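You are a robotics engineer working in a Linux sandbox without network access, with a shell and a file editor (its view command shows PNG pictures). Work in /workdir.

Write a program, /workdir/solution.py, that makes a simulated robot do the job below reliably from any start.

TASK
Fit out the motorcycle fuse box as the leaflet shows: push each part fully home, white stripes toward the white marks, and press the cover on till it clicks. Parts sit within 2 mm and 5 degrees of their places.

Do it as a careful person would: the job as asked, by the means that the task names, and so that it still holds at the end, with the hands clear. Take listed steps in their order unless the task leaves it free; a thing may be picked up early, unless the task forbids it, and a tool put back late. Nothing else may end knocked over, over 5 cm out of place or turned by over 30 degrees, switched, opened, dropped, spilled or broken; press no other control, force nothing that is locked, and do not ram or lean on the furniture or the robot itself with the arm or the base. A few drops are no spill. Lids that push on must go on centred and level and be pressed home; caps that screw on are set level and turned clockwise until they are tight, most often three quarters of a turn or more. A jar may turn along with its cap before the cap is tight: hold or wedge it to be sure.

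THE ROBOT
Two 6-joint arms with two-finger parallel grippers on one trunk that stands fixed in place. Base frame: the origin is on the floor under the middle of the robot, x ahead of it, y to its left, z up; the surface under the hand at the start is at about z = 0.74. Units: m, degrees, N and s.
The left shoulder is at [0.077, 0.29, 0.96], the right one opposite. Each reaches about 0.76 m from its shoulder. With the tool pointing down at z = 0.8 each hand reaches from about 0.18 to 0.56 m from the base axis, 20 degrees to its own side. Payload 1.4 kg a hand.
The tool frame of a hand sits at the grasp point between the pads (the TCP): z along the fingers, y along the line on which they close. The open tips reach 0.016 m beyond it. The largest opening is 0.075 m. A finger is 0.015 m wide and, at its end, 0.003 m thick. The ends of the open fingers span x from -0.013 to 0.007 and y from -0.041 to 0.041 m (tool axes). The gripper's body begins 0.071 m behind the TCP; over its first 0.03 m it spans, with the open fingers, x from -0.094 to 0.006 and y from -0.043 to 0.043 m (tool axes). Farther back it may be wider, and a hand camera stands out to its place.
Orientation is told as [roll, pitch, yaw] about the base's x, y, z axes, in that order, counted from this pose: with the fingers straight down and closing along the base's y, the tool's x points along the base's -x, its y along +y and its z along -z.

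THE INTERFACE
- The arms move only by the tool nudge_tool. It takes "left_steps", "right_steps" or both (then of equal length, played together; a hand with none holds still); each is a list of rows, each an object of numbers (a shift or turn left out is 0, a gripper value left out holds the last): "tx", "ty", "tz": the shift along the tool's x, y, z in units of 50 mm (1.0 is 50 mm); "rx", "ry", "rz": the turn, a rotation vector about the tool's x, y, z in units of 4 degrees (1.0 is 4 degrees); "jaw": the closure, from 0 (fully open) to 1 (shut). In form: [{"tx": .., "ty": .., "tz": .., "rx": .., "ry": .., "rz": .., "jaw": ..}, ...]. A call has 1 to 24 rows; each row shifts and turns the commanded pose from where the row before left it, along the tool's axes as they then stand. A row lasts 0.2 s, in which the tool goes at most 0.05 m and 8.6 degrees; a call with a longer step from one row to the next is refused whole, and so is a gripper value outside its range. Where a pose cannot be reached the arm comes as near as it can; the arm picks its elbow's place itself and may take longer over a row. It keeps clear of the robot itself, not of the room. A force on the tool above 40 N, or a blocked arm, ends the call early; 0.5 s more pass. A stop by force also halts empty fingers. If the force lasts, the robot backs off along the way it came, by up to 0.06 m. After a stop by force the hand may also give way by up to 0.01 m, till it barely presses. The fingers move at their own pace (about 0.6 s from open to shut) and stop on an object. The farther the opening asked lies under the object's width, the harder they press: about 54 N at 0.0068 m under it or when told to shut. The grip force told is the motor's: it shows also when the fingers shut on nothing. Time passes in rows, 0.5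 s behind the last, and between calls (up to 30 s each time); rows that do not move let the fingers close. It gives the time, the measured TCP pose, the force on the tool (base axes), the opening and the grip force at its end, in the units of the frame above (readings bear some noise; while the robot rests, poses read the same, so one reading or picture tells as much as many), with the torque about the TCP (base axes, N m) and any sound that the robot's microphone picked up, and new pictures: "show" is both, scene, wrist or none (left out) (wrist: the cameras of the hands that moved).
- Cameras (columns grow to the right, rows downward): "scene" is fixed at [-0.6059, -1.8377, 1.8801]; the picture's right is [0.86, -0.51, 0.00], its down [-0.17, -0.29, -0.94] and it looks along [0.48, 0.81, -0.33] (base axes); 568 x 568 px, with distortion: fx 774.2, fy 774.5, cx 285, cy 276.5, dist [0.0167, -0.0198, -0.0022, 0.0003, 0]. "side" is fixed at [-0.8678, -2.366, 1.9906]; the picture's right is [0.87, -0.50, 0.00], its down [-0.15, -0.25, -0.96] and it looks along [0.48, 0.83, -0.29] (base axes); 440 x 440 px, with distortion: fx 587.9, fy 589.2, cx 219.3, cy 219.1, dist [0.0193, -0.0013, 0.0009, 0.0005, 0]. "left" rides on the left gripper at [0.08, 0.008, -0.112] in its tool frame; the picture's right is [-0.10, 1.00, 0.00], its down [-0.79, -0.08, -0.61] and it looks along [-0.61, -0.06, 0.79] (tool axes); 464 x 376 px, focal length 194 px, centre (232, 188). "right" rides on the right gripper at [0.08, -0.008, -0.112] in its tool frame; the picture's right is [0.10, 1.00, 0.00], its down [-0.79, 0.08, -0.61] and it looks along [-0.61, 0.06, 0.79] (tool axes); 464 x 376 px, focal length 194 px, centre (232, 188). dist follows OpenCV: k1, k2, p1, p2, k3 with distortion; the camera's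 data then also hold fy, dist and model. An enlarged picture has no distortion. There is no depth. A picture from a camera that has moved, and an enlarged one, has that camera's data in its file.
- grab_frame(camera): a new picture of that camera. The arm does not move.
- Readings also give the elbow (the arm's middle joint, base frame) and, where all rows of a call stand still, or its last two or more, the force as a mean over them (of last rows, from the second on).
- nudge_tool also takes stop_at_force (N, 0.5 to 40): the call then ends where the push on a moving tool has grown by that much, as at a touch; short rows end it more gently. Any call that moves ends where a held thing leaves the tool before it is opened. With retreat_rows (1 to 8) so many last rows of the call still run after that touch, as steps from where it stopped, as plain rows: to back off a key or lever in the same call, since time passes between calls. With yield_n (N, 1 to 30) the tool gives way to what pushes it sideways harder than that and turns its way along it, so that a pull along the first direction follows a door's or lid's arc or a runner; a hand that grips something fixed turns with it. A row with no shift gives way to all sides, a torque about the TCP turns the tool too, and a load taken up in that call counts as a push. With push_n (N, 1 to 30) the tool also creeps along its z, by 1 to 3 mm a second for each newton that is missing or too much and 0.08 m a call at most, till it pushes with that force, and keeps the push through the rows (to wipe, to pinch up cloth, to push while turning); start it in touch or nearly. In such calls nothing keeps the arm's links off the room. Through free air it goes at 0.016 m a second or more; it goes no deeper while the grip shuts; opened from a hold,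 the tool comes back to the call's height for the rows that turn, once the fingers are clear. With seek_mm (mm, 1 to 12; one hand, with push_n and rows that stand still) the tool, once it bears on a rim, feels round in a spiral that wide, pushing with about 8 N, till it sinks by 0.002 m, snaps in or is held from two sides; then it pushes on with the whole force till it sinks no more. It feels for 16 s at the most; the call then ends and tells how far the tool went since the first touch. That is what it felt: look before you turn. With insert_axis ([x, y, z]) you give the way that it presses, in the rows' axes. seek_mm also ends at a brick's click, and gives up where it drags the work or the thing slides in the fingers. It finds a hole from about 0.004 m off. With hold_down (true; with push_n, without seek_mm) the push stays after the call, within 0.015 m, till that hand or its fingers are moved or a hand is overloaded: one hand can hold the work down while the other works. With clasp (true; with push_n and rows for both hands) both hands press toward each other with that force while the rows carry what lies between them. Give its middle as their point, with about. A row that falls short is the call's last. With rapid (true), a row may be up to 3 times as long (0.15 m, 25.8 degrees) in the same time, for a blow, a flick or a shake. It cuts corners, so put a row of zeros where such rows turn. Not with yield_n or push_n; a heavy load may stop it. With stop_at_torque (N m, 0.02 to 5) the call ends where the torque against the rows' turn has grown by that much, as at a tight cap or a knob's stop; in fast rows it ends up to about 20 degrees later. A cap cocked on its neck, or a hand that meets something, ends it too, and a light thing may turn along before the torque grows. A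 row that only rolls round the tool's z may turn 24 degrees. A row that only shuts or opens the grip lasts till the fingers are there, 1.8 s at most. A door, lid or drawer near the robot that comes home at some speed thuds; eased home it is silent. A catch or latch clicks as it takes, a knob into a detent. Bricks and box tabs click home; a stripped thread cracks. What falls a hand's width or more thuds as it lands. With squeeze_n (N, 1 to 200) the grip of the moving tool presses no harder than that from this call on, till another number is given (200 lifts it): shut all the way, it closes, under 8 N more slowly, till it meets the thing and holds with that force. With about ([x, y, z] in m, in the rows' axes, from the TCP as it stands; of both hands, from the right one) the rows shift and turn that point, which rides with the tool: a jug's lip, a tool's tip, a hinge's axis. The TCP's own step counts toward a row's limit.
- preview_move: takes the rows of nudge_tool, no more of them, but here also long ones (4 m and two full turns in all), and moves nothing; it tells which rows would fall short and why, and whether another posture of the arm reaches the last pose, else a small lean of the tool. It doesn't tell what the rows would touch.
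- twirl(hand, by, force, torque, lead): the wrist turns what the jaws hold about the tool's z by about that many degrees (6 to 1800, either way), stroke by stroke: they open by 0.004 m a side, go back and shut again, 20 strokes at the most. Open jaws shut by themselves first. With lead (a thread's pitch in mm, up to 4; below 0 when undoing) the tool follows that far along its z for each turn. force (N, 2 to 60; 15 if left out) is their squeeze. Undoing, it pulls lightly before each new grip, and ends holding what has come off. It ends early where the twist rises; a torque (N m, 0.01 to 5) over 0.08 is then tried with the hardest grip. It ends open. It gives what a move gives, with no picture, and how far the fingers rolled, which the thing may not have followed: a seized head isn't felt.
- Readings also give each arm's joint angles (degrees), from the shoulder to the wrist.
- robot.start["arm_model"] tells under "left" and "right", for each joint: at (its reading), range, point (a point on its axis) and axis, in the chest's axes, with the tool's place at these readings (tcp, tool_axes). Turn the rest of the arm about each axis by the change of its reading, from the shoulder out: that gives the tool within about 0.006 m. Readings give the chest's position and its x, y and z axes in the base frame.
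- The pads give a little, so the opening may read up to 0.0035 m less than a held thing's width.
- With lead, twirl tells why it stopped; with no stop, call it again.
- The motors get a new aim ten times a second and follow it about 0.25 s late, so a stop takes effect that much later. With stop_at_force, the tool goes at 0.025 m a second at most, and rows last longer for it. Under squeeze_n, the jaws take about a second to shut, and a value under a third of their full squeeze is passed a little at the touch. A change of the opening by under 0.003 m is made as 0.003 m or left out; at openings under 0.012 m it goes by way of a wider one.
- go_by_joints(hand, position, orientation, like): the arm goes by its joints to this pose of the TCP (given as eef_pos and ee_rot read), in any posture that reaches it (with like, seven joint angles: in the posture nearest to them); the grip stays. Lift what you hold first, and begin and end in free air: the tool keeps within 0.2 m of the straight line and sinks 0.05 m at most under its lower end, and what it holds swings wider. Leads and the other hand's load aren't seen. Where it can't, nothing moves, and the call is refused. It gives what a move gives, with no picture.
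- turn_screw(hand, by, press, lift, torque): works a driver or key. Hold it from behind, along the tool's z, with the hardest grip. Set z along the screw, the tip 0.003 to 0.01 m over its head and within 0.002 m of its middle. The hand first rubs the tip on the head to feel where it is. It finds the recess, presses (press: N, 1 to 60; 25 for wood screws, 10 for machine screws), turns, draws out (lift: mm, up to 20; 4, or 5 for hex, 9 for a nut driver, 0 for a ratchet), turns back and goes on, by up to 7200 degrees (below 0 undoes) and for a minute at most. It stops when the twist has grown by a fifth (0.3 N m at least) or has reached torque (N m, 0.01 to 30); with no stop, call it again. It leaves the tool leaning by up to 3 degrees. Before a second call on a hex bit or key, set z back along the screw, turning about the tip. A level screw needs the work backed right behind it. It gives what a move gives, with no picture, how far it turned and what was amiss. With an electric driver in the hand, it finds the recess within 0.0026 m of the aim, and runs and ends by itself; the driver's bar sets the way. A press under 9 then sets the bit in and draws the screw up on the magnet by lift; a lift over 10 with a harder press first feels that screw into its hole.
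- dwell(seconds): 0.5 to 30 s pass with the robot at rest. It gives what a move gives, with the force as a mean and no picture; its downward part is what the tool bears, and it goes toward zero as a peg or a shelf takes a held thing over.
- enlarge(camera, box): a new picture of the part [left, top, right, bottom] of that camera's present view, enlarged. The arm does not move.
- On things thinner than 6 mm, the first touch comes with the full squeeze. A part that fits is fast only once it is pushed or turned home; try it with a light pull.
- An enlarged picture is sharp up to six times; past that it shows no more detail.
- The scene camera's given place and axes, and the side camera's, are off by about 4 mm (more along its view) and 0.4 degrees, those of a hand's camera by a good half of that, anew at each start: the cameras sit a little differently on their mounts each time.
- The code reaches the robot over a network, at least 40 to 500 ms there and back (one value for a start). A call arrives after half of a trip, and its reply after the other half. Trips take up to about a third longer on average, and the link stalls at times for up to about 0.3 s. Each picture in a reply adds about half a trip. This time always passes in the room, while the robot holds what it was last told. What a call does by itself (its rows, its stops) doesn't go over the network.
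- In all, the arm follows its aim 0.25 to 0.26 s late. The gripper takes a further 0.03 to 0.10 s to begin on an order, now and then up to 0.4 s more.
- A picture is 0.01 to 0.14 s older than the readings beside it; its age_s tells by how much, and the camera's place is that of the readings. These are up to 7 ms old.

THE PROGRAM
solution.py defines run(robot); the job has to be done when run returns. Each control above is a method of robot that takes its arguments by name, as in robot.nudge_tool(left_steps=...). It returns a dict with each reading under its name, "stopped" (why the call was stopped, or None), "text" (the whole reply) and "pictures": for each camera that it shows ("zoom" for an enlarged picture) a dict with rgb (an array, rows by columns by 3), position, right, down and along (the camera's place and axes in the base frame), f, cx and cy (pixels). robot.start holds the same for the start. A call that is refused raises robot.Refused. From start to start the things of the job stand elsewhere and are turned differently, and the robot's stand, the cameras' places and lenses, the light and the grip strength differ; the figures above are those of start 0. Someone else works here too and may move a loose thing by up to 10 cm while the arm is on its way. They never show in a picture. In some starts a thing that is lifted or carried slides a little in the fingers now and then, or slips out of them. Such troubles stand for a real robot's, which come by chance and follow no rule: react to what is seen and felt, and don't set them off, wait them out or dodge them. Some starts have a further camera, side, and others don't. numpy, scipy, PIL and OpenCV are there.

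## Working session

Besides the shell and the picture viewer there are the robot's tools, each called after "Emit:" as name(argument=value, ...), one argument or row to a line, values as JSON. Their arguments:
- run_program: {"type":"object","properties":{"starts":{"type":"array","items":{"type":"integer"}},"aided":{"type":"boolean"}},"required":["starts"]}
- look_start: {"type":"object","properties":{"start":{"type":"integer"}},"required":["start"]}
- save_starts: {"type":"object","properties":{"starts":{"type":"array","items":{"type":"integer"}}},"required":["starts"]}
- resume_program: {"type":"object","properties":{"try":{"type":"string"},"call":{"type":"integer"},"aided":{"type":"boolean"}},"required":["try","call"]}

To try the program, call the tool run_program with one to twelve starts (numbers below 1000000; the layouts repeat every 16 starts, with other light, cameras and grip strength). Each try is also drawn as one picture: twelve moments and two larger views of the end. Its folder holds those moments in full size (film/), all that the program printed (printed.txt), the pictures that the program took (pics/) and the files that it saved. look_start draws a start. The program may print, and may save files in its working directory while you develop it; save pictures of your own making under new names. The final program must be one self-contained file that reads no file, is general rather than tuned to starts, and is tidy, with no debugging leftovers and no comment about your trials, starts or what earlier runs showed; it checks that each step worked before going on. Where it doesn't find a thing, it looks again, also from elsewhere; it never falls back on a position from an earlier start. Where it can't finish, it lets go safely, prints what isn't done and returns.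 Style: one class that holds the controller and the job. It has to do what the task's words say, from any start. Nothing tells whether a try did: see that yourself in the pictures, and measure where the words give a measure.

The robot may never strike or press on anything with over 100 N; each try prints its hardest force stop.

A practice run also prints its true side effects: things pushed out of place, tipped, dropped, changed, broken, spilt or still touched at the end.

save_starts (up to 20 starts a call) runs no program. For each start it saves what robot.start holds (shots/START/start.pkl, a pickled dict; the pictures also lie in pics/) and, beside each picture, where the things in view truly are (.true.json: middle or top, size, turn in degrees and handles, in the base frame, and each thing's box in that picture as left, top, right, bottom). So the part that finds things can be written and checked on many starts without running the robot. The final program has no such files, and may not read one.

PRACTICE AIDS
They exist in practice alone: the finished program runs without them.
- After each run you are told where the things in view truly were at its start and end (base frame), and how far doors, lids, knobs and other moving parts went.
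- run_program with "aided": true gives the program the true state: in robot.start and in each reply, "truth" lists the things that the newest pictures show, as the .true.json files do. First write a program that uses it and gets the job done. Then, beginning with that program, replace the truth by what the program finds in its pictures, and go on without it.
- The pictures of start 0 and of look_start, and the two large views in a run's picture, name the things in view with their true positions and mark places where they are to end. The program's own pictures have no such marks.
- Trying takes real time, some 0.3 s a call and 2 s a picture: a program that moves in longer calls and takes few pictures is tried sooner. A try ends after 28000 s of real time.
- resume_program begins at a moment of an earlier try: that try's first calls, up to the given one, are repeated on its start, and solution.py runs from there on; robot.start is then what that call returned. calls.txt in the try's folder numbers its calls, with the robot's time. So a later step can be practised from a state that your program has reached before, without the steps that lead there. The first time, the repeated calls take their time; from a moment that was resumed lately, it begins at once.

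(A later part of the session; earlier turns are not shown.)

```bash
cd /workdir && cat src/i_plan.py src/j_track.py
```

```text
    # ------------------------------------------------------------ planning

    def strain(self, hand, poses):
        """A cost that grows near the joints' limits and near postures that failed, and is infinite out of reach."""
        spare = self.spare(hand, poses)
        cost = (1 - spare / (20 * DEG)).clip(0) ** 2
        for own, links in self.shunned:
            if own is hand:
                cost = cost + np.exp(-(((self.links_for(hand, poses) - links) / (20 * DEG)) ** 2).sum(axis=-1))
        return np.where(spare > 2 * DEG, cost, np.inf)

    def access(self, hand, place, width, things):
        """The cost of coming down on a tool pose from above, and the opening that there is room for."""
        strain = self.strain(hand, np.array([place, shifted(place, RISE * EZ)])).max()
        if np.isfinite(strain):
            for extra, cost in ((14, 0), (9, 0.3), (5, 1.0)):
                opening = min(width + extra * MM, 0.075)
                gap = self.clearance(hand, place, things, opening)
                if gap > 0.2 * MM:
                    return strain + cost, opening
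        return np.inf, None

    def pick_access(self, hand, part, place, hold, things):
        """Like access, for a hold on a part at this pose, and dearer where the camera will not see the part."""
        cost, opening = self.access(hand, place @ hold.pose, hold.width, things)
        if np.isfinite(cost):
            eye, middle = (place @ hold.pose @ hand.eye)[:3, 3], apply(place, part.middle[None])
            cost += sum(0.7 * hidden_by(things, eye + rise * EZ, middle)[0] for rise in (RISE, NEAR))
        return cost, opening

    def seat_cost(self, part, hold):
        """How ill a hold suits pushing a part in."""
        if hold.pose[2, 2] > -0.45 or abs(hold.pose[2, 1]) > 0.3 or hold.area < 4:
            return np.inf
        off_centre = abs(hold.spot @ np.cross(hold.pose[:3, 1], EZ)) / (0.1 if part.kind == "cover" else 0.012)
        lean, sideways = np.arccos(min(1, -hold.pose[2, 2])) / (50 * DEG), abs(hold.pose[1, 2])
        return 40 / hold.area + lean ** 3 + 6 * sideways ** 2 + off_centre

    def seating(self, hand, part, hold):
        """The cheapest way to put a part home with this hold."""
        if hand.name not in hold.seating:
            best, grip = Record(cost=np.inf, take=None), self.seat_cost(part, hold)
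            for seat in seats_of(part) if np.isfinite(grip) else ():
                place, things = self.box.pose @ seat @ hold.pose, self.things(part, *self.hands) + self.furniture
                cost, opening = self.access(hand, place, hold.width, things)
                if grip + cost < best.cost and self.clearance(hand, place, things, hold.width) > MM:
                    best = Record(cost=grip + cost, take=None, seat=self.box.pose @ seat, opening=opening)
            hold.seating[hand.name] = best
        return hold.seating[hand.name]

    def seat_holds(self, hand, part):
        """The holds with which a hand reaches a part's seat, with their least costs, the cheapest first."""
        if not part.seat_holds:
            angles = {"flasher": range(0, 180, 20), "cover": (0,)}.get(part.kind, (0, 90))
            found = holds(part, [turn(a * DEG * EZ) @ EX for a in angles], (EZ, 1.5 * MM), -EZ, range(-56, 57, 7))
            poses, grips = np.array([hold.pose for hold in found]), [self.seat_cost(part, hold) for hold in found]
            for own in self.hands:
                costs = grips + np.min([self.strain(own, self.box.pose @ seat @ poses) for seat in seats_of(part)], axis=0)
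                order = [k for k in np.argsort(costs)[:500] if np.isfinite(costs[k])]
                marks = [apply(found[k].pose, finger_marks(found[k].width + 5 * MM)) for k in order]
                part.seat_holds[own.name] = Record(costs=costs[order], holds=[found[k] for k in order],
                                                   marks=np.array(marks, np.float32).reshape(-1, *finger_marks(0).shape))
        return part.seat_holds[hand.name]

    def finger_gap(self, giver, give, take):
        """How near the hands come to each other while a part changes from one hold to the other."""
        taker, least = self.other(giver), 1.0
        for loose_give, back_give, loose_take, back_take in (
                (0, 0, 0, 0), (0, 0, 10, 0), (8, 0, 0, 0), (0, 0, 10, 14), (8, 14, 0, 0), (0, 0, 10, 30), (8, 30, 0, 0)):
            gap = gaps(self.gripper(giver, give.width + loose_give * MM), drawn_back(give.pose, back_give * MM),
                       self.gripper(taker, take.width + loose_take * MM), drawn_back(take.pose, back_take * MM))
            least = min(least, (gap - HAND_MARGINS - HAND_MARGINS[:, None]).min())
            if least < MM:
                break
        return least

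    def meeting(self, giver, part, give, take):
        """A pose of the part in free air at which both hands reach it with these holds, and its cost."""
        taker = self.other(giver)
        spots = np.array(list(itertools.product((0.36, 0.43), (-0.1, 0, 0.1), (TABLE + 0.09, TABLE + 0.15))))
        places = np.tile(np.eye(4), (len(spots) * len(TURNS), 1, 1))
        places[:, :3, :3], places[:, :3, 3] = np.tile(TURNS, (len(spots), 1, 1)), np.repeat(spots, len(TURNS), axis=0)
        costs = 4 * (places[:, 2, 3] - TABLE - 0.09)
        for hand, hold in ((giver, give), (taker, take)):
            for back in (0, RISE):
                costs = costs + self.strain(hand, places @ drawn_back(hold.pose, back)) / 2
                places, costs = places[np.isfinite(costs)], costs[np.isfinite(costs)]
            sights = places[:, :3, :3] @ unit(part.shape.middle - (hold.pose @ hand.eye)[:3, 3])
            costs = costs + 0.25 * (1 + sights[:, 2])
        things = self.things(part, *self.hands) + self.furniture + [LOW_AIR]
        for k in np.argsort(costs)[:25]:
            tools = places[k] @ give.pose, places[k] @ take.pose
            if (self.arms_apart(giver, self.links_for(giver, tools[0]), self.links_for(taker, tools[1])) > 0.01
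                    and all(self.clearance(hand, tool, things, 0.075) > 12 * MM
                            for hand, tool in zip((giver, taker), tools))):
                return places[k], costs[k]
        return None, np.inf

    def onward(self, hand, part, hold):
        """The cheapest way home for a part held like this: straight on, or by way of the other hand."""
        if hand.name not in hold.onward:
            taker, best, searches = self.other(hand), self.seating(hand, part, hold), 0
            takes, fingers = self.seat_holds(taker, part), self.gripper(hand, hold.width)
            count = np.searchsorted(takes.costs, best.cost - HANDING - 0.2) if part.kind != "cover" else 0
            ends = fingers.first_planes
            planes = (fingers.planes[:ends[4]] @ inverse(hold.pose)).astype(np.float32)
            near = np.maximum.reduceat(takes.marks[:count] @ planes[:, :3].T + planes[:, 3], ends[:4], axis=2)
            near = near.min(axis=(1, 2), initial=1.0)
            bounds = takes.costs[:count] + handing_cost(near)
            for k in np.argsort(bounds):
                if bounds[k] + 0.3 >= best.cost or searches == 3:
                    break
                take = takes.holds[k]
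                cost = self.seating(taker, part, take).cost
                if cost + HANDING + 0.3 >= best.cost:
                    continue
                cost += handing_cost(self.finger_gap(hand, hold, take))
                if cost + 0.3 < best.cost:
                    place, extra = self.meeting(hand, part, hold, take)
                    searches += 1
                    if cost + extra < best.cost:
                        best = Record(cost=cost + extra, take=take, meeting=place)
            hold.onward[hand.name] = best
        return hold.onward[hand.name]

    def least_onward(self, hand, part, hold):
        """About the least that the way home can cost, known without working it out."""
        if hand.name in hold.onward:
            return hold.onward[hand.name].cost
        handed = HANDING + 0.7 + self.seat_holds(self.other(hand), part).costs.min(initial=np.inf)
        return min(self.seat_cost(part, hold) + 0.1, handed)

    def table_holds(self, part, askew=False):
        """Holds for a part as it lies, with their costs. Those askew, on its corners or blades, only serve to move it."""
        up = part.pose[2, :3]
        closings = [axis for axis in (EX, EZ if part.kind == "cover" else EY) if abs(axis @ up) < 0.72]
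        if part.kind == "flasher":
            closings = [unit(np.cross(up, EZ))] if abs(up[2]) < 0.7 else [
                turn(a * DEG * EZ) @ EX for a in range(0, 180, 30)]
        square = min(closings, key=lambda axis: abs(axis @ up))
        if askew:
            closings = [turn(up * a * DEG) @ square for a in range(-80, 91, 10) if a and part.kind != "cover"]
        tilts = [way * tilt for tilt in (7, 14, 21, 28, 35, 39, 43, 47, 51, 55, 60) for way in (1, -1)] + [0]
        found = []
        for hold in holds(part, closings, (up, (part.shape.corners @ up).min() + 0.5 * MM), -up, tilts):
            hold.askew, along = askew, hold.pose[:3, 1] @ square
            wedge = 2 * abs(along) * np.sqrt(abs(1 - along ** 2)) * overhang(part, hold) if askew else 0
            if hold.width < 0.069 and wedge < 12 * MM:
                lean = np.arccos(np.clip(-hold.pose[:3, 2] @ up, -1, 1))
                found.append((20 / hold.area + np.linalg.norm(hold.spot) / (4 * part.shape.radius)
                              + (lean / (60 * DEG)) ** 2 + 0.5 * askew + wedge / (5 * MM), hold))
        return found

    def picks(self, place, found):
        """The (cost, hand, hold) that are in reach for a part at this pose, the cheapest first."""
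        picks = []
        for hand in self.hands if found else ():
            strains = self.strain(hand, place @ np.array([hold.pose for _, hold in found]))
            picks += [(cost, strain, hand, hold) for (cost, hold), strain in zip(found, strains) if np.isfinite(strain)]
        return [(cost, hand, hold) for cost, _, hand, hold in sorted(picks, key=lambda p: p[0] + p[1])]

    def best_pick(self, part, place, found, limit=np.inf):
        """The cheapest of these holds with which a part at this pose gets home."""
        things, best = self.things(part, *self.hands) + self.furniture, None
        for cost, hand, hold in self.picks(place, found):
            least = cost + self.least_onward(hand, part, hold)
            if least < limit:
                extra, opening = self.pick_access(hand, part, place, hold, things)
                if least + extra < limit and cost + extra + self.onward(hand, part, hold).cost < limit:
                    limit = cost + extra + self.onward(hand, part, hold).cost
                    best = Record(cost=limit, hand=hand, hold=hold, opening=opening)
        return best

    def free_places(self, part, up):
        """Poses in which a part can be laid on the free table in front of the robot, and what each costs."""
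        things = self.things(part, *self.hands) + self.furniture[2:]
        reach = round(part.shape.radius / MM)
        yard = shape([drum([(reach, 0), (reach, 30)], sides=8)])
        spots = [(room(yard, pose(None, (x, y, TABLE)), things).min(), x, y)
                 for x in np.arange(0.3, 0.5, 0.03) for y in np.arange(-0.33, 0.34, 0.03)]
        spots = [(max(0, 1 - gap / 0.05) + 1.5 * abs(y) + 3 * abs(x - 0.37), x, y) for gap, x, y in spots if gap > 0.008]
        spots = sorted(spots)[:40]
        turned = [resting(part, up, yaw) for yaw in np.arange(24) * 15 * DEG]
        return (np.array([shifted(place, (x, y, TABLE)) for _, x, y in spots for place in turned]),
                np.repeat([cost for cost, _, _ in spots], len(turned)))

    def first_picks(self, part, place, found, count=8):
        """Some unlike ways to get hold of a part at this pose, whatever comes next."""
        things, firsts = self.things(part, *self.hands) + self.furniture, []
        for cost, hand, hold in self.picks(place, found):
            if all(hand is not f.hand or apart(f.hold.pose, hold.pose)[1] > 25 * DEG for f in firsts):
                extra, opening = self.pick_access(hand, part, place, hold, things)
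                if np.isfinite(extra):
                    firsts.append(Record(cost=cost + extra, hand=hand, hold=hold, opening=opening))
            if len(firsts) == count:
                break
        return firsts

    def best_move(self, part, firsts, found):
        """Of these picks the one, and the place to lay the part flat if any, from which it gets home most cheaply."""
        if not firsts:
            return None
        places, costs = self.free_places(part, stable_up(part, part.pose))
        things = self.things(part, *self.hands) + self.furniture
        values, limit, table = np.full(len(places), UNPLANNED), np.inf, self.furniture[1:2]
        for cost, hold in sorted(found, key=lambda f: f[0]):
            for hand in self.hands:
                if cost + self.least_onward(hand, part, hold) < limit:
                    strains = self.strain(hand, places @ hold.pose)
                    if np.isfinite(self.access(hand, places[strains.argmin()] @ hold.pose, hold.width, table)[0]):
                        totals = cost + self.onward(hand, part, hold).cost + strains
                        values, limit = np.minimum(values, totals), min(limit, totals.min() + 0.3)
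        totals = np.array([first.cost + self.strain(first.hand, places @ first.hold.pose) for first in firsts])
        totals = totals + 0.5 * costs + values
        best, tried = None, 0
        for i, k in zip(*np.unravel_index(np.argsort(totals, axis=None)[:400], totals.shape)):
            if not np.isfinite(totals[i, k]) or tried == 12 or (best and totals[i, k] + 0.1 > best.cost):
                break
            first = firsts[i]
            extra, opening = self.access(first.hand, places[k] @ first.hold.pose, first.hold.width, things)
            if np.isfinite(extra):
                then, tried = self.best_pick(part, places[k], found, values[k] + 1.5), tried + 1
                cost = first.cost + extra + 0.5 * costs[k] + (then.cost if then else UNPLANNED)
                if not best or cost < best.cost:
                    best = Record(cost=cost, pick=first, place=places[k], opening=opening)
        return best or Record(cost=2 * UNPLANNED, pick=min(firsts, key=lambda first: first.cost), place=None)

    def fingertip_poses(self, part, point):
        """Unlike (hand, tool pose) with which shut fingertips press down on a point of a part, the best first."""
        poses = TOUCHES.copy()
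        poses[:, :3, 3] += point
        things, found = self.things(part, *self.hands) + self.furniture, []
        for hand in self.hands:
            wrist = np.nan_to_num(self.links_for(hand, poses))[:, 4:]
            costs = (self.strain(hand, poses) + (np.arccos(-poses[:, 2, 2].clip(-1, 1)) / (45 * DEG)) ** 2
                     + np.abs(wrist) @ (1.5, 0.2))
            own = []
            for k in np.argsort(costs)[:min(300, np.isfinite(costs).sum())]:
                if (len(own) < 4 and all(apart(poses[k], place)[1] > 12 * DEG for _, _, place in own)
                        and self.clearance(hand, shifted(poses[k], -3 * MM * EZ), things, 0) > 0):
                    own.append((costs[k], hand, poses[k]))
            found += own
        return [(hand, place) for _, hand, place in sorted(found, key=lambda f: f[0])]

    def best_drag(self, part):
        """How to slide a part along the table with a fingertip, to where it can be picked up or is nearer."""
        found, best = self.table_holds(part) + self.table_holds(part, askew=True), None
        others = self.things(part, *self.hands) + self.furniture[2:]
        things, start = others + self.furniture[:2], room(part.shape, part.pose, others).min()
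        top = np.r_[apply(part.pose, part.middle)[:2], apply(part.pose, part.body)[:, 2].max()]
        touches = self.fingertip_poses(part, top)
        for length, way in itertools.product((0.03, 0.05, 0.08), range(60, 301, 15)):
            shift = length * turn(way * DEG * EZ) @ EX
            steps = np.linspace(0.2, 1.1, 6)[:, None] * shift
            free = [room(part.shape, shifted(part.pose, step), others).min() for step in steps]
            if min(free) < min(start - MM, 2 * MM):
                continue
            for hand, touch in touches:
                if all(self.spare(hand, shifted(touch, step)) > 0
                       and self.clearance(hand, shifted(touch, step), things, 0) > 0 for step in steps):
                    firsts = self.first_picks(part, shifted(part.pose, shift), found, 3)
                    distance = min(np.linalg.norm(top + shift - shoulder(side)) for side in SIDES.values())
                    cost = (sum(([first.cost for first in firsts] + [5] * 3)[:3]) + 10 * distance + 10 * length
                            + 3 * max(0, 1 - free[-1] / 0.02))
                    if not best or cost < best.cost:
                        best = Record(cost=cost, hand=hand, touch=touch, shift=shift)
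                    break
        return best

    # ------------------------------------------------------------ measuring parts

    def close_up(self, hand, part, place, margin=0.045):
        view = self.look(hand, apply(place, part.shape.middle), 2 * part.shape.radius + margin)
        view.blockers = self.things(part)
        return view

    def refit(self, part, place, view, prior, doubt, starts=None):
        """Fits a part that lies within doubt metres of a pose, across the line of sight."""
        scale = view.f / np.linalg.norm(place[:3, 3] - view.camera[:3, 3])
        found = sorted((slide_search(part.shape, start, view, doubt * scale, 3) for start in starts or [place]),
                       key=lambda f: -f[0])
        fit = max((fit_edges(part.shape, start, [view], prior, place, CLOSING_IN, 4)
                   for start in [place] + [start for _, start in found[:4]]), key=evidence)
        return best_roll(part, fit, view, prior) if part.kind == "flasher" else fit

    def track(self, hand, part, place, prior, doubt, sure=True):
        """The pose of a part that should lie near this one, as a hand's camera sees it unless it is hidden."""
        fit = self.refit(part, place, self.close_up(hand, part, place), prior, doubt)
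        if convincing(part, fit):
            return fit.pose
        if sure and fit.count > FEW_EDGES:
            raise Trouble("the part is not where it was")
        return place

    def still_holds(self, hand):
        return self.opening(hand) > max(0.4 * hand.width, hand.width - 5.5 * MM)

    def check_grasp(self, hand):
        """Measures how the part lies in the fingers, where it may have slid or turned."""
        part, tool = hand.load, self.tool(hand)
        if not self.still_holds(hand):
            raise Trouble("the part has left the fingers")
        place = self.place_of(part)
        view = self.close_up(hand, part, place)
        fit = self.refit(part, place, view, belief((2, 0.5, 2), (1.5, 6, 1.5), tool), 4 * MM)
        if not convincing(part, fit):
            pivot = pose(None, apply(place, part.shape.middle))
            starts = [pivot @ pose(turn(tool[:3, 1] * a * DEG)) @ inverse(pivot) @ place for a in range(-60, 61, 10)]
            fit = self.refit(part, place, view, belief((6, 0.7, 6), (3, 30, 3), tool), 12 * MM, starts)
        if convincing(part, fit):
            hand.grasp = inverse(tool) @ fit.pose
        return convincing(part, fit)

    def watch(self, hand, part, seat):
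        """Puts a hand where its camera sees the part go into this seat, from another side than the first hand."""
        worker = self.other(hand)
        above = shifted(seat, (2 * MM - part.shape.corners[:, 2].min()) * EZ)
        tool = above @ inverse(worker.grasp)
        point, own = seat[:3, 3] + 0.01 * EZ, (tool @ worker.eye)[:3, 3]
        poses = self.viewpoints(hand, point, (0.19, 0.24))
        poses = poses[np.linalg.norm(poses[:, :3, 3] - tool[:3, 3], axis=1) > 0.06]
        eyes = (poses @ hand.eye)[:, :3, 3]
        things = self.things(part, *self.hands) + [(self.gripper(worker), tool)]
        marks = apply(above, np.vstack([part.shape.corners[::3], part.shape.corners[::5] * (1, 1, 0)]))
        merits = {}
        for eye in eyes:
            key = tuple(np.round(eye, 4))
            if key not in merits:
                way = unit(eye - point)
                merits[key] = (np.linalg.norm(np.cross(way, unit(own - point))) - 2 * abs(way[2] - 0.62)
                               - 2 * hidden_by(things, eye, marks).mean() - 3 * np.linalg.norm(eye - point))
        merit = np.array([merits[tuple(np.round(eye, 4))] for eye in eyes]) - self.strain(hand, poses)
        things += self.furniture + [LOW_AIR, (self.gripper(worker), shifted(tool, RISE * EZ))]
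        worker_links = self.links_for(worker, tool)
        free = (place for place in poses[np.argsort(-merit)[:200]]
                if self.clearance(hand, place, things, 0.075) > 20 * MM
                and self.arms_apart(hand, self.links_for(hand, place), worker_links) > 0.015)
        return self.go_to_first(hand, free, 0.075)

    def place_over_box(self, part, hands, leeway=0.0):
        """Where a part is over the box, up to leeway higher than thought, as cameras see both at once; or None."""
        place, found = self.place_of(part), None
        spread = (1.5, 1.5, 1.5 + leeway / MM)
        info = belief(spread, 1.5)
        for hand in hands:
            view = self.look(hand, place[:3, 3], 2 * part.shape.radius + 0.07)
            view.blockers = self.things(self.box)
            box = fit_edges(self.box.shape, self.box.pose, [view], belief(1.5, 0.2), reaches=(12, 8, 6, 4, 3, 2, 2))
            doubt = 1.2
            if box.support > 0.6 and box.count > 30:
                view.camera, doubt = self.box.pose @ inverse(box.pose) @ view.camera, 0.25
            view.blockers = self.things(part)
            starts = [shifted(place, rise * EZ) for rise in np.arange(0, leeway + MM, 3 * MM)]
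            fit = self.refit(part, place, view, belief(spread, 2), 3 * MM, starts)
            if convincing(part, fit):
                seen = np.linalg.inv(np.linalg.inv(fit.info) + np.linalg.inv(belief(doubt, 0.4)))
                sight_line = unit(place[:3, 3] - view.camera[:3, 3])
                along = np.r_[sight_line, 0, 0, 0] * 1.5 * MM
                seen = np.linalg.inv(np.linalg.inv(seen) + np.outer(along, along))
                info = info + seen
                found = place = nudged(place, np.linalg.solve(info, seen @ twist_to(place, fit.pose)))
        return found

    def measure_over(self, hand, goal, cameras, leeway=0.0):
        """Measures the held part over the box. Gives the twist from a goal to the part."""
        place = self.place_over_box(hand.load, cameras, leeway)
        if place is not None:
            hand.grasp = inverse(self.tool(hand)) @ place
        elif not self.check_grasp(hand):
            raise Trouble("the part is not seen in the fingers")
        return twist_to(goal, self.place_of(hand.load))
```

View /workdir/runs/034_start116/film.png

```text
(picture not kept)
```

```bash
cd /workdir && sed -n 658,815p runs/034_start116/trace.txt | cut -c1-190
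```

```text
## call 1426 cover t=2146 cpu=194
> pick_up @1429 cover right c[1 0 0] z[0 0.1 -1] a232 p[  0 -70  16] 2.6 [450 -163 746]
  d334 track s1.00 n125 [-0.5 1.2 1.1 -0.2 0.4 0]
  d335 track s1.00 n123 [0.7 0.8 -0.1 0.1 0 0]
  settle [-0.6 -1.6 4] [0.7 -0.7 -0.3]
  settle [-0.1 -0.1 -1]
  d336 shut at [0.1 0.2 -1 0 0.1 0.2] [0 0 0] 34.6
  d337 check_g s0.99 n100 [-0.3 -0.9 1.4 -0.1 0.1 -0.1]
> insert @1441 right c[1 0 0] z[0 0.1 -1] a255 p[  0 -72  14] 1.8 [11 68 -46 68 6 102]
  d338 place_o s0.96 n100 [0.2 1.3 0.7 0.1 -0.2 0]
  d339 place_o s0.79 n166 [0.2 -0.5 0.1 -0.6 0.3 -0.1]
  over [-2.2 -0.9 29.9 -0.3 0.1 -0.2]
  settle [2.5 0.3 3.8] [-0.8 0.4 -1.9] [1.2 0.8 0.1] [-1.6 -1.1 -1.4] [2.2 -0.1 3] [-1.4 -0.6 0]
  d340 place_o s0.95 n100 [-0.7 -4.6 0 -1 0.4 -0.1]
  d341 place_o s0.98 n153 [-0.3 3.6 -0.4 1.1 -0.2 0.3]
  over [-2.5 -2.5 10 -0.5 1 0.3]
  settle [-1.9 -2.4 0.1] [1 -0.4 1.7] [2.7 0.5 0] [-0.3 -0.1 -3.3] [-2.2 0 -0.1] [0 0.4 0.3]
  d342 place_o s0.96 n100 [-1.6 -5.2 -0.5 -0.6 0.2 -0.3]
  d343 place_o s0.98 n161 [-0.1 5.2 -0.5 1.8 -0.6 0.4]
  over [-2.1 -0.8 9.2 -0.7 1.1 0.4]
  settle [-1.4 -0.6 -0.4]R [-0.2 0.3 -0.7]
  d344 place_o s0.98 n100 [-0.9 -5.1 0.6 -0.5 0.4 -0.2]
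  d345 place_o s0.85 n156 [-0.1 0.1 0.5 1.7 -1.1 0]
  over [-0.9 -4.6 10.1 0 0.1 -0.3]
  settle [-1.3 -4.6 -0.4] [2.6 0.8 2.9] [0.3 0.3 1.2]
  d346 place_o s0.99 n98 [-0.4 -3 0.5 -0.3 0.4 0.1]
  d347 place_o s0.84 n145 [-0.6 0.1 0.1 1.6 -1.4 0.9]
  over [0.2 -2.8 11.5 0.3 -0.3 0]
  settle [0.2 -2.8 0.7] [2.2 -1 0.7] [-1.6 -0.5 -1.6] [-0.4 0 -0.8]
  d348 place_o s0.97 n100 [-1.5 -3.3 -0.8 -0.5 0.1 -0.1]
  d349 place_o s0.86 n156 [-0.3 0.3 -0.6 1 0 0.1]
  over [-2.1 -2.9 8.8 0.1 -0.3 0.2]
  d350 place_o s0.99 n98 [0.6 -2.2 2.6 -0.2 0.5 -0.1]
  d351 place_o s0.85 n148 [-0.3 0.3 0.1 0.9 -0.5 0.1]
  over [-1.6 -4.1 8.9 0.5 0.1 0.1]
  settle [1 -4.6 0.3] [0.7 -4 0.2] [0.9 -3.3 -0.1] [0.1 -2.4 -0.6] [-0.1 -1.6 -1] [0.5 -1 0.1]R
  d352 place_o s0.99 n98 [-1.3 -1.2 -3.1 -0.7 0.6 0]
  d353 place_o s0.81 n150 [-1.1 -0.7 -1.3 -0.4 0.3 -0.2]
  over [-0.2 -1.9 5.4 -2.5 0.1 0.2]
  settle [-0.8 -2.3 -2.6]R [-0.6 -1.4 -1.7] [1.5 -1 0.9]R [0.2 0.3 0.6]
  d354 place_o s0.98 n112 [-1.3 -3.5 -3.1 -2.6 1 0.2]
  d355 place_o s0.79 n149 [-1.3 -0.6 -1.4 -0.2 0 0.2]
  over [-0.1 -2.5 7.4 -2.6 0.6 0]
  settle [-0.7 -2.9 -0.6]R [-0.3 -3.4 -1.4] [0 -3.5 -0.7] [0.3 -2.3 0.7] [0.3 -1.9 1.1]R [-0.3 -1.3 -0.2]
  d356 place_o s0.98 n113 [-1 -2.8 -2.1 -2 0.6 -0.2]
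  d357 place_o s0.86 n147 [-1.2 2.9 -0.9 -0.5 -0.4 -0.1]
  over [-0.7 -1.6 6.5 -3.5 0.6 0.1]
  settle [-1.3 -1.9 -0.7]R [-1 -0.9 -1.4] [-0.3 1.1 0.7] [0 1.1 0.7] [-0.1 1.1 0.3] [0.8 1.1 1.4]
  d358 place_o s0.99 n105 [-4.5 -1.9 -4.9 -3.4 -0.3 0.4]
  d359 place_o s0.87 n145 [-0.7 -2.3 -1.6 -1.4 0.9 -0.4]
  over [-2.4 -0.9 9.1 -2.9 -0.2 0.9]
  settle [-2.4 -1.3 1.2]R [-1.5 -1.3 -0.4] [-1.3 0 -0.9] [-1.1 0.6 -0.7] [-0.9 0.6 -0.5] [-0.1 0.6 0.9]
  d360 place_o s0.87 n116 [-1 -0.2 -5 -2.8 1.8 0.1]
  d361 place_o s0.87 n145 [-0.9 -2.2 -2.2 -1.2 -0.3 0.5]
  over [-0.2 -0.6 6.5 -2.6 1.1 0.3]
  d362 place_o s0.99 n110 [-2.8 -4.7 -0.3 -1.3 -0.6 0.2]
  d363 place_o s0.81 n141 [0.6 1.2 0.5 0.5 0 -0.1]
  over [-0.9 -0.3 5.9 -2.5 0.5 0.5]
  bear 14 [-1 -6 17] [0.5 -3.2 3.3 -2.6 0.7]
  bear 18 [-4 -3 16] [0.8 -4.8 2.8 -2.7 0.8]
  bear 22 [-1 -2 23] [-0.5 -5.7 -1 -2.8 1]
  bear 5.16 [-2 -1 3] [1.4 -4.5 2.9 -2.4 0.7]
  d364 place_o s0.95 n128 [-0.9 -4.8 2.6 -0.9 0.1 -0.1]
  d365 place_o s0.83 n139 [-0.4 -0.3 0.4 0.9 -0.5 0.1]
  over [0.7 -9.2 5.1 -3 0.5 -0.1]
!! TROUBLE @1524 cover it does not go down fit/carry_on/insert
  d366 check_g s0.86 n111 [-1.8 -0.7 -1.9 0.4 -3.8 0.6]
> put_aside @1528 right
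> lay_down @1528 right [360 0 750]
  d367 find cover [404 -21] s0.95 e52 n104 up [0 0 1] z1 True 0s
> pick_up @1546 cover right c[1 0 0] z[0 0.1 -1] a232 p[  0 -70  16] 2.3 [380 -10 749]
  d368 track s1.00 n132 [-0.6 0.8 -2 0.3 0 0]
  d369 track s1.00 n123 [-1 0.9 -0.2 0.2 0.2 0.1]
  settle [1.5 -1.1 5.7] [0.4 -0.3 0.3]
  settle [0.7 0.1 0.2]
  d370 shut at [-0.4 0.5 0.2 -0.1 0.2 -0.1] [-1 -1 1] 34.6
  d371 check_g s0.99 n100 [0 -0.4 0.4 0.4 -0.1 -0.1]
> insert @1557 right c[1 0 0] z[0 0.1 -1] a255 p[  0 -70  15] 1.9 [11 67 -44 67 6 103]
  d372 place_o s0.98 n99 [0 0.7 1.1 0.1 -0.3 -0.1]
  d373 place_o s0.80 n172 [0 -0.4 0.1 -0.3 -0.1 -0.1]
  over [0 2 40.5 0 -1.5 0.1]
  settle [4.7 2.1 1.1] [-2.1 0.2 -1.6] [-0.5 0.1 -0.4]
  d374 place_o s0.96 n100 [-1.4 -4.5 -0.2 -1.1 0.1 0]
  d375 place_o s0.99 n173 [-0.1 4.3 -0.3 1.3 0 0.2]
  over [-1.7 -0.9 9.6 -0.7 0.7 0]
  settle [-1.5 -0.8 0] [-0.3 -0.5 1.2]
  d376 place_o s0.96 n100 [-1.5 -3.9 -0.8 -0.2 0 -0.1]
  d377 place_o s0.99 n172 [0 4.3 -0.7 1.4 -0.4 0.2]
  over [-1.9 -1.1 9.6 -0.7 0.8 0]
  settle [-1.6 -0.9 0] [1 -0.2 1] [3.3 0.3 4.4] [-2.9 -0.3 -3.1] [-0.4 0.5 0.1]
  d378 place_o s0.93 n101 [-0.9 1.7 0.3 0.8 -0.4 0]
  d379 place_o s0.98 n167 [0.3 -0.2 0 0 -0.8 0]
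  over [-1.3 1.8 11 0.8 -0.7 0]
  settle [-1.4 1.6 -0.5] [2.4 0.4 2.2]R [-1 -2.4 -0.4] [0.6 0.1 0.4] [-0.7 -0.4 -1.1] [0.6 -0.1 -0.2]
  d380 place_o s0.98 n101 [-1.2 -5.1 -1.5 -1.2 0.6 -0.1]
  d381 place_o s0.98 n171 [-0.1 3.8 -1 1.4 -0.2 0.2]
  over [-0.5 -2.1 8.3 -0.8 0.4 0.1]
  settle [-0.3 -1.9 -1.2] [4.1 0.6 2.9] [-0.9 0.6 -3] [-1.2 1.1 -0.8] [-0.4 0.1 -0.3]
  d382 place_o s0.96 n102 [-1.6 -5.3 -0.7 -0.7 0.4 -0.2]
  d383 place_o s0.86 n169 [-0.5 -0.5 -0.3 1.8 -0.4 0.1]
  over [-1.8 -5.1 9.4 0.4 -0.1 -0.3]
  d384 place_o s0.96 n109 [0.3 -4 1.6 -0.4 0.9 0]
  d385 place_o s0.87 n160 [-0.4 0 0.1 1.2 -0.9 -0.3]
  over [-2 -6.9 9.7 1.3 0.3 -0.5]
  settle [0.4 -2.6 1.9] [1.2 -0.4 0.5] [0.2 -0.5 -0.9]
  d386 place_o s0.99 n99 [-1.9 -2.4 -0.9 -0.4 0.2 0.2]
  d387 place_o s0.81 n162 [-0.4 -1.8 -0.4 1.1 -0.9 0.6]
  over [-0.5 -2.8 7.6 -0.6 -1.1 0.4]
  settle [-1.3 -3.6 -2.3]R [1.2 -2.7 -0.6] [0.9 -1.7 0] [-0.8 -1.6 -1.6] [0.9 -0.7 2.4]R [-1.4 0 -1.8]
  d388 place_o s0.99 n99 [0 -3.1 -0.7 -0.8 0.9 -0.3]
  d389 place_o s0.81 n161 [-0.2 -1.7 -0.7 0.9 -0.2 0.3]
  over [-0.6 -2.6 7.3 -0.7 0.2 0.1]
  settle [-1.5 -3.5 -2.6] [-0.4 -3.1 -1.9] [-0.3 -3.9 -2.1] [-0.4 -3.3 -0.9] [-0.2 -2.1 -0.7]R [-0.1 -0.6 -0.4]
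  d390 place_o s1.00 n103 [-0.7 -1.4 -1.6 -1.3 0.2 -0.1]
  d391 place_o s0.78 n163 [-0.7 -0.5 -0.5 -0.1 0.5 0.4]
  over [-0.3 -1.3 7.7 -2 -0.1 0.5]
  settle [-0.9 -1.8 -0.9]R [1.4 -1.2 1.7] [-0.1 -1.2 -1.1] [0.1 -1.2 -0.7] [0.7 -1 0.1] [0.1 -1 -0.5]
  d392 place_o s0.98 n111 [-0.6 -2.3 -2.3 -3 0.5 0]
  d393 place_o s0.84 n164 [-0.7 1.8 -1.4 -0.6 0 0.3]
  over [0.2 -1.3 7.1 -3.4 0.7 0.3]
  settle [-0.3 -1.5 -0.2]R [-0.6 -1.2 -2.6] [-0.3 -0.7 -1] [0.1 -0.5 -0.5] [0 -0.6 0] [0 -0.6 0]
  d394 place_o s0.97 n114 [-1 -4.6 -2.4 -2.7 0.9 -0.2]
  d395 place_o s0.80 n163 [-1.2 -1.4 -0.6 -0.6 -0.3 -0.3]
  over [-0.3 -4.9 7.3 -3.4 0.4 0.1]
  d396 place_o s0.99 n106 [-3.7 3.9 -0.9 1 -1.4 0.7]
  d397 place_o s0.83 n159 [0.5 -0.2 2.5 -0.9 0.6 -0.2]
  over [-1.1 -1.7 7.4 -2.7 -0.3 0.9]
  settle [-0.4 -2.3 1.4]R [0.1 -1.5 1.7] [-1.4 -1 -0.4] [-1.1 -0.8 0.1] [0 -0.3 1.3]
  d398 place_o s0.99 n105 [-3.9 -1 -5.1 -3 -0.5 0.9]
  d399 place_o s0.83 n156 [-0.1 -2.4 -2.1 -1.2 1.8 -0.1]
  over [-1.9 -1.5 8.4 -2.9 1 0.7]
  settle [-2.2 -2.2 0.5]R [-1.6 -1.9 -1.3] [-1.8 -1 -0.9] [-1.4 -0.9 -0.2] [-0.8 -1.5 1.1] [-0.4 -1.5 1.4]
  d400 place_o s0.86 n113 [-0.5 -0.2 -4.1 -2.6 1.4 -0.3]
  d401 place_o s0.82 n160 [-1.2 -1.2 -1.2 -1.6 0.2 -0.1]
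  over [-0.2 -1.8 7.6 -3.5 0.8 0.2]
  settle [-0.9 -2.4 0]R [-0.8 0.2 0.8] [-0.8 0.1 0.7] [-0.8 0.3 0.9] [-1.1 0.5 -0.2] [-0.1 0.8 1]
  d402 place_o s0.99 n115 [-2.5 -4.9 -3.1 -3.7 0.1 0]
  d403 place_o s0.85 n155 [-0.3 -0.5 -1.2 -0.6 0.3 -0.2]
  over [-2 -1.3 9.3 -3.4 0.3 1.1]
  settle [-2.2 -2 1.5]R [-1.7 -1.5 0.3] [-1.6 -1 0.6] [-1.1 -0.2 0.8] [-1.2 0 1.1] [-0.8 0.4 0.9]
  d404 place_o s0.60 n120 [-0.9 -0.8 -0.4 0.3 0 0.6]
  d405 place_o s0.80 n154 [-1.2 -2.1 -2.7 -4.3 0.8 -0.6]
  over [-0.8 -0.2 8 -2 0.1 1]
  settle [-1 -1.2 -0.9]R [-0.3 -0.1 -0.5]
  d406 place_o s0.86 n130 [-0.4 -0.1 -3.1 -2.8 1.2 -0.7]
  d407 place_o s0.80 n152 [-0.5 -1.9 -0.9 -1.1 -0.2 0]
  over [0 -0.6 7 -3.3 0 0.2]
  d408 place_o s0.85 n131 [-0.3 0 -0.7 -0.6 -0.1 -0.2]
  d409 place_o s0.83 n147 [-0.1 -1.1 0.5 -0.6 -0.6 -0.2]
  over [0.3 -0.6 6.7 -3.7 -0.6 0.1]
  bear 14 [-6 -9 13] [2.2 -4.2 3.6 -2.7 -0.7]
  bear 18 [-3 -6 20] [2.4 -6.3 1.4 -3 -0.5]
  bear 22 [-4 -3 22] [2.8 -8.6 0 -3.1 -0.1]
  bear 4.41 [-3 -2 4] [3.8 -8.6 4 -2.4 -0.4]
  d410 place_o s0.81 n130 [-2.8 -0.1 0.5 -0.2 -1.2 1.1]
  d411 place_o s0.81 n145 [0.1 1 0.4 -0.1 0.2 0]
  over [1 -8.1 4.7 -2.7 -1.1 -0.1]
!! TROUBLE @1693 cover it does not go down fit/carry_on/insert
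```

```bash
cd /workdir && sed -n 239,312p runs/034_start116/trace.txt | cut -c1-190; cat dev/dbg.py | head -120
```

```text
## call 644 fan relay t=967 cpu=101
> pick_up @649 fan relay right c[0 -1 0] z[-1 0 0.3] a477 p[3 0 7] 0.2 [583 -215 756]
  d131 track s0.68 n271 [-0.5 -0.6 -0.5 0.3 0.8 -0.2]
  d132 track s0.68 n271 [0.9 0.5 0.7 0 -0.1 0.2]
  settle [-0.7 0.4 6.9] [1.8 0.3 1.1] [-0.2 -1 0.2]
  settle [-0.9 -1.2 0.6]
  d133 shut at [0.7 1.5 0 -0.1 -0.2 -0.6] [-2 0 3] 27.0
  d134 check_g s0.48 n205 [0.9 -0.3 -0.2 -0.5 0.7 -1.1]
  d135 check_g s0.48 n205 [0.9 -0.2 -0.1 -0.6 0.8 -1.2]
> lay_down @661 right [336 24 754]
> pick_up @673 fan relay left c[0 1 0] z[-1 0 -0.1] a246 p[3 0 2] 2.1 [336 24 754]
  d136 track s0.74 n203 [-2.7 -1.9 -0.8 -0.2 0.1 0.5]
  d137 track s0.74 n197 [-0.9 -0.8 -0.1 0.3 0.4 -0.1]
  settle [0.5 1.8 6] [1 -0.9 0.2] [-0.3 0.4 -0.2]
  d138 shut at [-1.1 -0.6 2.7 0 0.8 0] [-1 2 11] 27.0
  d139 check_g s0.68 n172 [-0.5 0.4 0.2 -1.8 -1.9 -0.6]
> hand_over @687 left c[0 1 0] z[-1 0 -0.1] a304 p[2 0 4] -> c[0 1 0] z[0.6 0 -0.8] a114 p[-4  0 31] 2.8
  d140 check_g s0.74 n171 [0.6 0.2 0 -0.2 0.4 0]
  d141 track s0.37 n197 [2.9 1.6 2.3 -0.1 0 -3.6]
!! TROUBLE @694 fan relay the part is not where it was fit/carry_on/hand_over/track
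  d142 check_g s0.70 n171 [0.4 -0.5 0.4 -0.1 -0.3 0]
> hand_over @697 left c[0 1 0] z[-1 0 -0.1] a297 p[1 1 4] -> c[0 1 0] z[0.6 0 -0.8] a114 p[-4  0 31] 2.6
  d143 check_g s0.75 n171 [-0.3 0.6 -0.6 0.2 0.1 0]
  d144 track s0.39 n194 [2.8 -1.1 1.2 1.3 -0.7 -2.8]
!! TROUBLE @706 fan relay the part is not where it was fit/carry_on/hand_over/track
  d145 check_g s0.75 n171 [0.3 -0.1 0.1 0 0.1 0]
> hand_over @710 left c[0 1 0] z[-1 0 -0.1] a312 p[1 1 4] -> c[0 1 0] z[0.6 0 -0.8] a114 p[-4  0 31] 3.0
  d146 check_g s0.75 n171 [-0.4 -0.1 0.2 -0.1 0.2 0]
  d147 track s0.42 n202 [4.5 0.2 0.5 4.2 -3.3 -1.7]
!! TROUBLE @719 fan relay the part is not where it was fit/carry_on/hand_over/track
  d148 check_g s0.74 n171 [0.2 -0.1 0.5 0 -0.2 0]
> hand_over @722 left c[0 1 0] z[-1 0 -0.1] a295 p[1 1 4] -> c[0 1 0] z[0.6 0 -0.8] a114 p[-4  0 31] 2.8
  d149 check_g s0.74 n170 [-0.2 -0.1 -0.6 0 0 0.2]
  d150 track s0.35 n218 [2.7 0.7 2.1 0.1 0.1 -3.7]
!! TROUBLE @731 fan relay the part is not where it was fit/carry_on/hand_over/track
  d151 check_g s0.74 n171 [-0.1 -0.2 0.1 0 0.1 -0.1]
> put_aside @734 left
> lay_down @734 left [326 23 756]
  d152 find fan relay [335 30] s0.94 e72 s0.74 e46 s0.75 e45 n149 up [0 -1 0] z-1 True 1s
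> pick_up @749 fan relay left c[1 0 0] z[0 1 0] a516 p[ 0 -2 15] 2.0 [328 19 754]
  d153 track s0.97 n194 [-0.5 0.4 0.3 0.2 -0.2 -0.3]
  d154 track s0.95 n188 [0.2 0.8 -0.4 0.3 -0.2 0.1]
  settle [-0.1 0.5 6] [-0.5 0.8 -0.4]
  d155 shut at [-0.5 0.8 0.5 0.1 -0.2 0.1] [0 -3 12] 27.0
  d156 check_g s0.83 n135 [1.4 0.6 -1.3 0.2 -0.4 -0.1]
> hand_over @761 left c[1 0 0] z[0 1 0] a525 p[-1 -2 15] -> c[0 1 0] z[0.7 0 -0.7] a115 p[-6  0 31] 2.1
  d157 check_g s0.90 n134 [1.2 -0.4 0.4 0 -0.5 0.4]
  d158 track s0.80 n131 [1.3 2.4 1.7 0.5 -0.3 -0.2]
  d159 track s0.79 n135 [0.4 -0.1 -0.4 0.1 0.1 -0.1]
  settle [-1 1.2 1.2] [-0.3 1.4 0.8] [0.5 1.1 0.8] [0.6 1.1 0.8]
  settle [0.7 1.1 0.8] [-0.1 -0.3 -2.4] [-0.3 -0.4 -0.2]
  d160 shut at [-0.1 0.4 0.3 0.6 -0.5 0.5] [0 0 -2] 27.2
  d161 check_g s0.90 n243 [-0.4 0.3 0.6 0.4 -0.3 0.1]
> insert @782 right c[0 1 0] z[0.7 0 -0.7] a122 p[-6  0 30] 1.0 [23 54 -17 14 -15 19]
  d162 place_o s0.76 n197 [0 -1.9 -0.8 0.3 -1.3 -0.1]
  d163 place_o s0.88 n131 [-0.3 -0.3 -0.4 -0.4 1.2 0]
  over [-0.8 -2.7 25.2 -0.4 -0.4 -0.2]
  settle [0.2 -0.2 1.3]
  d164 place_o s0.79 n196 [0.3 0.2 -0.1 0 0.8 0.1]
  d165 place_o s0.90 n130 [-0.2 -0.2 -0.1 0 0.2 -0.2]
  over [-0.1 -0.1 13.9 0.1 0.9 -0.2]
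  d166 place_o s0.76 n171 [1.2 0.6 1.6 0.1 -0.3 0]
  d167 place_o s0.92 n95 [-0.2 -0.2 -0.1 -0.1 0.3 -0.1]
  over [0.2 0.1 7.3 0.1 0.6 -0.4]
  bear 14 [-6 -2 15] [-0.1 -0.6 4.5 0 0.6]
  bear 18 [-7 -2 19] [-0.2 -1.4 0.8 -0.4 0.7]
  call 802  ['heard: snap'] [-6 -1 21] 27.0
  bear 22 [-6 -1 21] [-1.4 -2.2 -2.6 -0.5 0.7]
  bear 3.2300000000000004 [2 0 -2] [0 -1.3 1.1 -0.2 0.2]
  d168 place_o s0.92 n135 [0.5 0.1 -0.2 0.1 0.3 0.2]
  d169 place_o s0.83 n139 [-0.2 -0.2 0.1 -0.2 -0.1 -0.3]
  over [0 0 0.1 0 0.3 0]
> seat fan relay HOME ['heard: snap']
## call 807 flasher t=1228 cpu=127
import sys


# ================= development only
import pickle, time
np.set_printoptions(suppress=True,linewidth=220,formatter={'float':lambda x:'%g'%(round(x,2)+0)})
def tw(a,b):
    t=twist_to(a,b); return np.r_[t[:3]*1000,t[3:]/DEG].round(1)
_n=[0]
def snap(view,items,tag):
    im=cv2.resize(view.rgb.clip(0,255).astype(np.uint8),None,fx=2,fy=2,interpolation=cv2.INTER_CUBIC); bl=view.blockers
    for (body,place),col in zip(items,[(255,0,0),(0,255,0),(0,255,255),(255,0,255)]*5):
        view.blockers=[b for b in bl if b[0] is not body]; l=outline(body,place,view,2.5)
        if l is not None:
            for u,v in np.round((l.pixels+0.5)*2-0.5).astype(int): im[v:v+2,u:u+2]=col
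    view.blockers=bl; _n[0]+=1; cv2.imwrite('d%03d_%s.jpg'%(_n[0],tag.replace(' ','_')),im[...,::-1])
TN={'ignition module':'ignition module','diode':'brown diode','flasher':'flasher can','cover':'clear fuse cover'}
def truth_pose(part,t,roll=-115):
    az=(t['yaw']+{'fuse':180,'relay':180,'flasher':90}.get(part.kind,270))*DEG
    if part.kind=='cover' or t['tilt']<10: R=turn(EZ*(t['yaw']+90)*DEG)
    else:
        a={'fuse':90,'relay':-90,'flasher':roll}.get(part.kind,0)*DEG; u=np.array([np.cos(a),np.sin(a),0])
        z=np.array([np.cos(az),np.sin(az),0]); R=np.array([EZ,np.cross(z,EZ),z]).T@np.array([u,np.cross(EZ,u),EZ])
    return pose(R,np.array(t['centre'])-R@part.shape.middle)

LOG=open('trace.txt','w'); REC=None if 'OFFLINE' in globals() else open('replies.pkl','wb')
def log(*a): print(*a,file=LOG,flush=True)
def seed(c,only=False):
    LAY=pickle.load(open('/workdir/dev/out/layouts.pkl','rb')); T=c.robot.start['truth']
    k=max(range(16),key=lambda k:sum(any(np.linalg.norm(np.array(t['centre'])-u['centre'])<0.003 for u in LAY[k]) for t in T)); L=list(LAY[k])
    if k==0: L.append(dict(name='purple blade fuse',centre=[0.664,-0.16,0.742],yaw=-157.,tilt=88))
    H=[t for t in L if 'holder' in t['name']]; t=[t for t in H if 'fuse' in t['name']]
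    b=np.array(t[0]['centre'])+[0.017,-0.28,0] if t else np.array(H[0]['centre'])+[0.007,0.28,0]
    W=c.box.pose@inverse(pose(None,[b[0],b[1],TABLE])); c.W=W
    if only:
        out=[]
        for p in c.parts:
            n=TN.get(p.name,'black relay' if p.kind=='relay' else p.paint+' blade fuse'); t=[t for t in L if t['name']==n]
            if p.pose is None: out.append(p.name+' MISSING'); continue
            if not t: continue
            e=min((tw(W@truth_pose(p,u)@f,p.pose) for u in t for f in [pose(),pose(turn(np.pi*EZ))][:1+(p.kind not in KEYED)]),key=np.linalg.norm)
            if np.linalg.norm(e[:3])>5 or np.linalg.norm(e[3:])>8: out.append('%s %s'%(p.name,e))
        return out,[h.pose is not None for h in c.holders]
    for t in H: c.furniture.append((shape([block(around(0,t['size'][0]*1000),around(0,t['size'][1]*1000),(-8,8))]),W@pose(turn(EZ*t['yaw']*DEG),t['centre'])))
    0 and c.furniture.append((shape([piece([(x,y,z) for y in (-110,230) for x,z in ((168,0),(230,210),(330,0))])],[(-.96,0,.28)]),c.box.pose))
    for p in c.parts:
        n=TN.get(p.name,'black relay' if p.kind=='relay' else p.paint+' blade fuse'); t=[t for t in L if t['name']==n]
        if t: L.remove(t[0]); p.pose=W@truth_pose(p,t[0])
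def desc(h): return 'c%s z%s a%d p%s'%(np.round(h.pose[:3,1],1)+0,np.round(h.pose[:3,2],1)+0,h.area,(h.pose[:3,3]*1000).round().astype(int))
class Proxy:
    def __init__(s,robot): s.r=robot; s.start=robot.start; s.Refused=robot.Refused; s.n=0
    def __getattr__(s,k):
        f=getattr(s.r,k)
        def g(**a):
            s.n+=1
            if not REC: return f(**a)
            try: r=f(**a)
            except s.Refused as e: pickle.dump((s.n,k,a,str(e)),REC); raise
            q=dict(r); q['pictures']={c:{x:y for x,y in p.items() if x!='rgb'} for c,p in (r.get('pictures') or {}).items()}
            pickle.dump((s.n,k,a,q),REC); REC.flush(); return r
        return g
def checkpoint(c,tag=''):
    st={k:v for k,v in c.__dict__.items() if k!='robot' and not callable(v)}
    st['reading']={k:v for k,v in c.reading.items() if k!='pictures'}; st['_start']=c.robot.start
    caches=[(p,p.seat_holds) for p in c.parts]
    for p,_ in caches: p.seat_holds={}
    pickle.dump(st,open('state_%04d.pkl'%c.robot.n,'wb')); log('## call',c.robot.n,tag)
    for p,v in caches: p.seat_holds=v
def restore(robot,path):
    st=pickle.load(open(path,'rb')); c=FuseBoxFitter.__new__(FuseBoxFitter); c.robot=Proxy(robot); c.robot.start=st.pop('_start'); c.__dict__.update(st)
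    c.robot.n=int(path[-8:-4]); return c
def wrap(c,name):
    def deco(f):
        old=getattr(c,name); g=lambda *a,**k: f(old,*a,**k); g.__name__=name; setattr(c,name,g)
    return deco
def trace(c):
    @wrap(c,'refit')
    def _(old,part,place,view,*a,**k):
        f=old(part,place,view,*a,**k); who=sys._getframe(2).f_code.co_name
        if who=='review' and f.support>0.45: return f
        snap(view,[(part.shape,f.pose)],part.name[:6])
        log('  d%03d'%_n[0],who[:7],'s%.2f n%d'%(f.support,f.count),tw(place,f.pose)); return f
    @wrap(c,'call')
    def _(old,control,**a):
        r=old(control,**a); x={k:v for k,v in a.items() if 'steps' not in k}
        if control=='enlarge':
            if 'heard' in r['text']: log('  heard in look')
            return r
        known=('eef_pos','ee_rot','contact_force','mean force','_torque:','grip_width','finger_force','joint angles','_elbow','chest','clock','stopped','stops so far','joints allow','head pan')
        extra=[l[:150] for l in r['text'].split('\n') if l and not any(k in l[:32] for k in known)]
        if r['stopped'] or extra or 'push_n' in x:
            h=([h for h in c.hands if h.name+'_steps' in a] or c.hands)[0]; st=(r['stopped'] or '')[11:]
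            log('  call',c.robot.n,*['%s=%s'%(k[:7],v) for k,v in x.items()],'touch' if 'as much as was asked' in st else st[:160],extra or '',c.force(h).round(0),round(c.opening(h)*1000,1))
        return r
    @wrap(c,'search')
    def _(old,part,view,point):
        t=time.time(); f=old(part,view,point); snap(view,[(part.shape,f[0].pose)],'find '+part.name[:6]); log('  d%03d find'%_n[0],part.name,(point*1000).round()[:2],*['s%.2f e%d'%(x.support,evidence(x)) for x in f[:3]],'n%d'%f[0].count,'up',f[0].pose[2,:3].round(1),'z%.0f'%(1000*(apply(f[0].pose,part.shape.corners)[:,2].min()-TABLE)),shows_paint(view,part,f[0].pose),'%.0fs'%(time.time()-t)); return f
    @wrap(c,'bear')
    def _(old,hand,force):
        r=old(hand,force); log('  bear',force,c.force(hand).round(0),hand.load and tw(c.box.pose@hand.load.seat,c.place_of(hand.load))[:5]); return r
    @wrap(c,'settle')
    def _(old,hand,goal,*a,**k):
        out=[tw(goal,c.tool(hand))]; cm=c.command
        def command(*a,**k):
            r=cm(*a,**k); out.append(tw(goal,c.tool(hand))); return r
        c.command=command
        try: return old(hand,goal,*a,**k)
        finally: del c.command; log('  settle',*['%s%s'%(t[:3],'R'*int(np.linalg.norm(t[3:])>1.3)) for t in out])
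    @wrap(c,'close_on')
    def _(old,hand,part,hold,place):
        t=tw(hold.pose,inverse(place)@c.tool(hand)); F=c.force(hand).round(0)
        try: old(hand,part,hold,place)
        finally: snap(c.close_up(hand,part,place),[(part.shape,place),(c.gripper(hand),c.tool(hand))],'shut'); log('  d%03d shut at'%_n[0],t,F,round(c.opening(hand)*1000,1))
import sys
```

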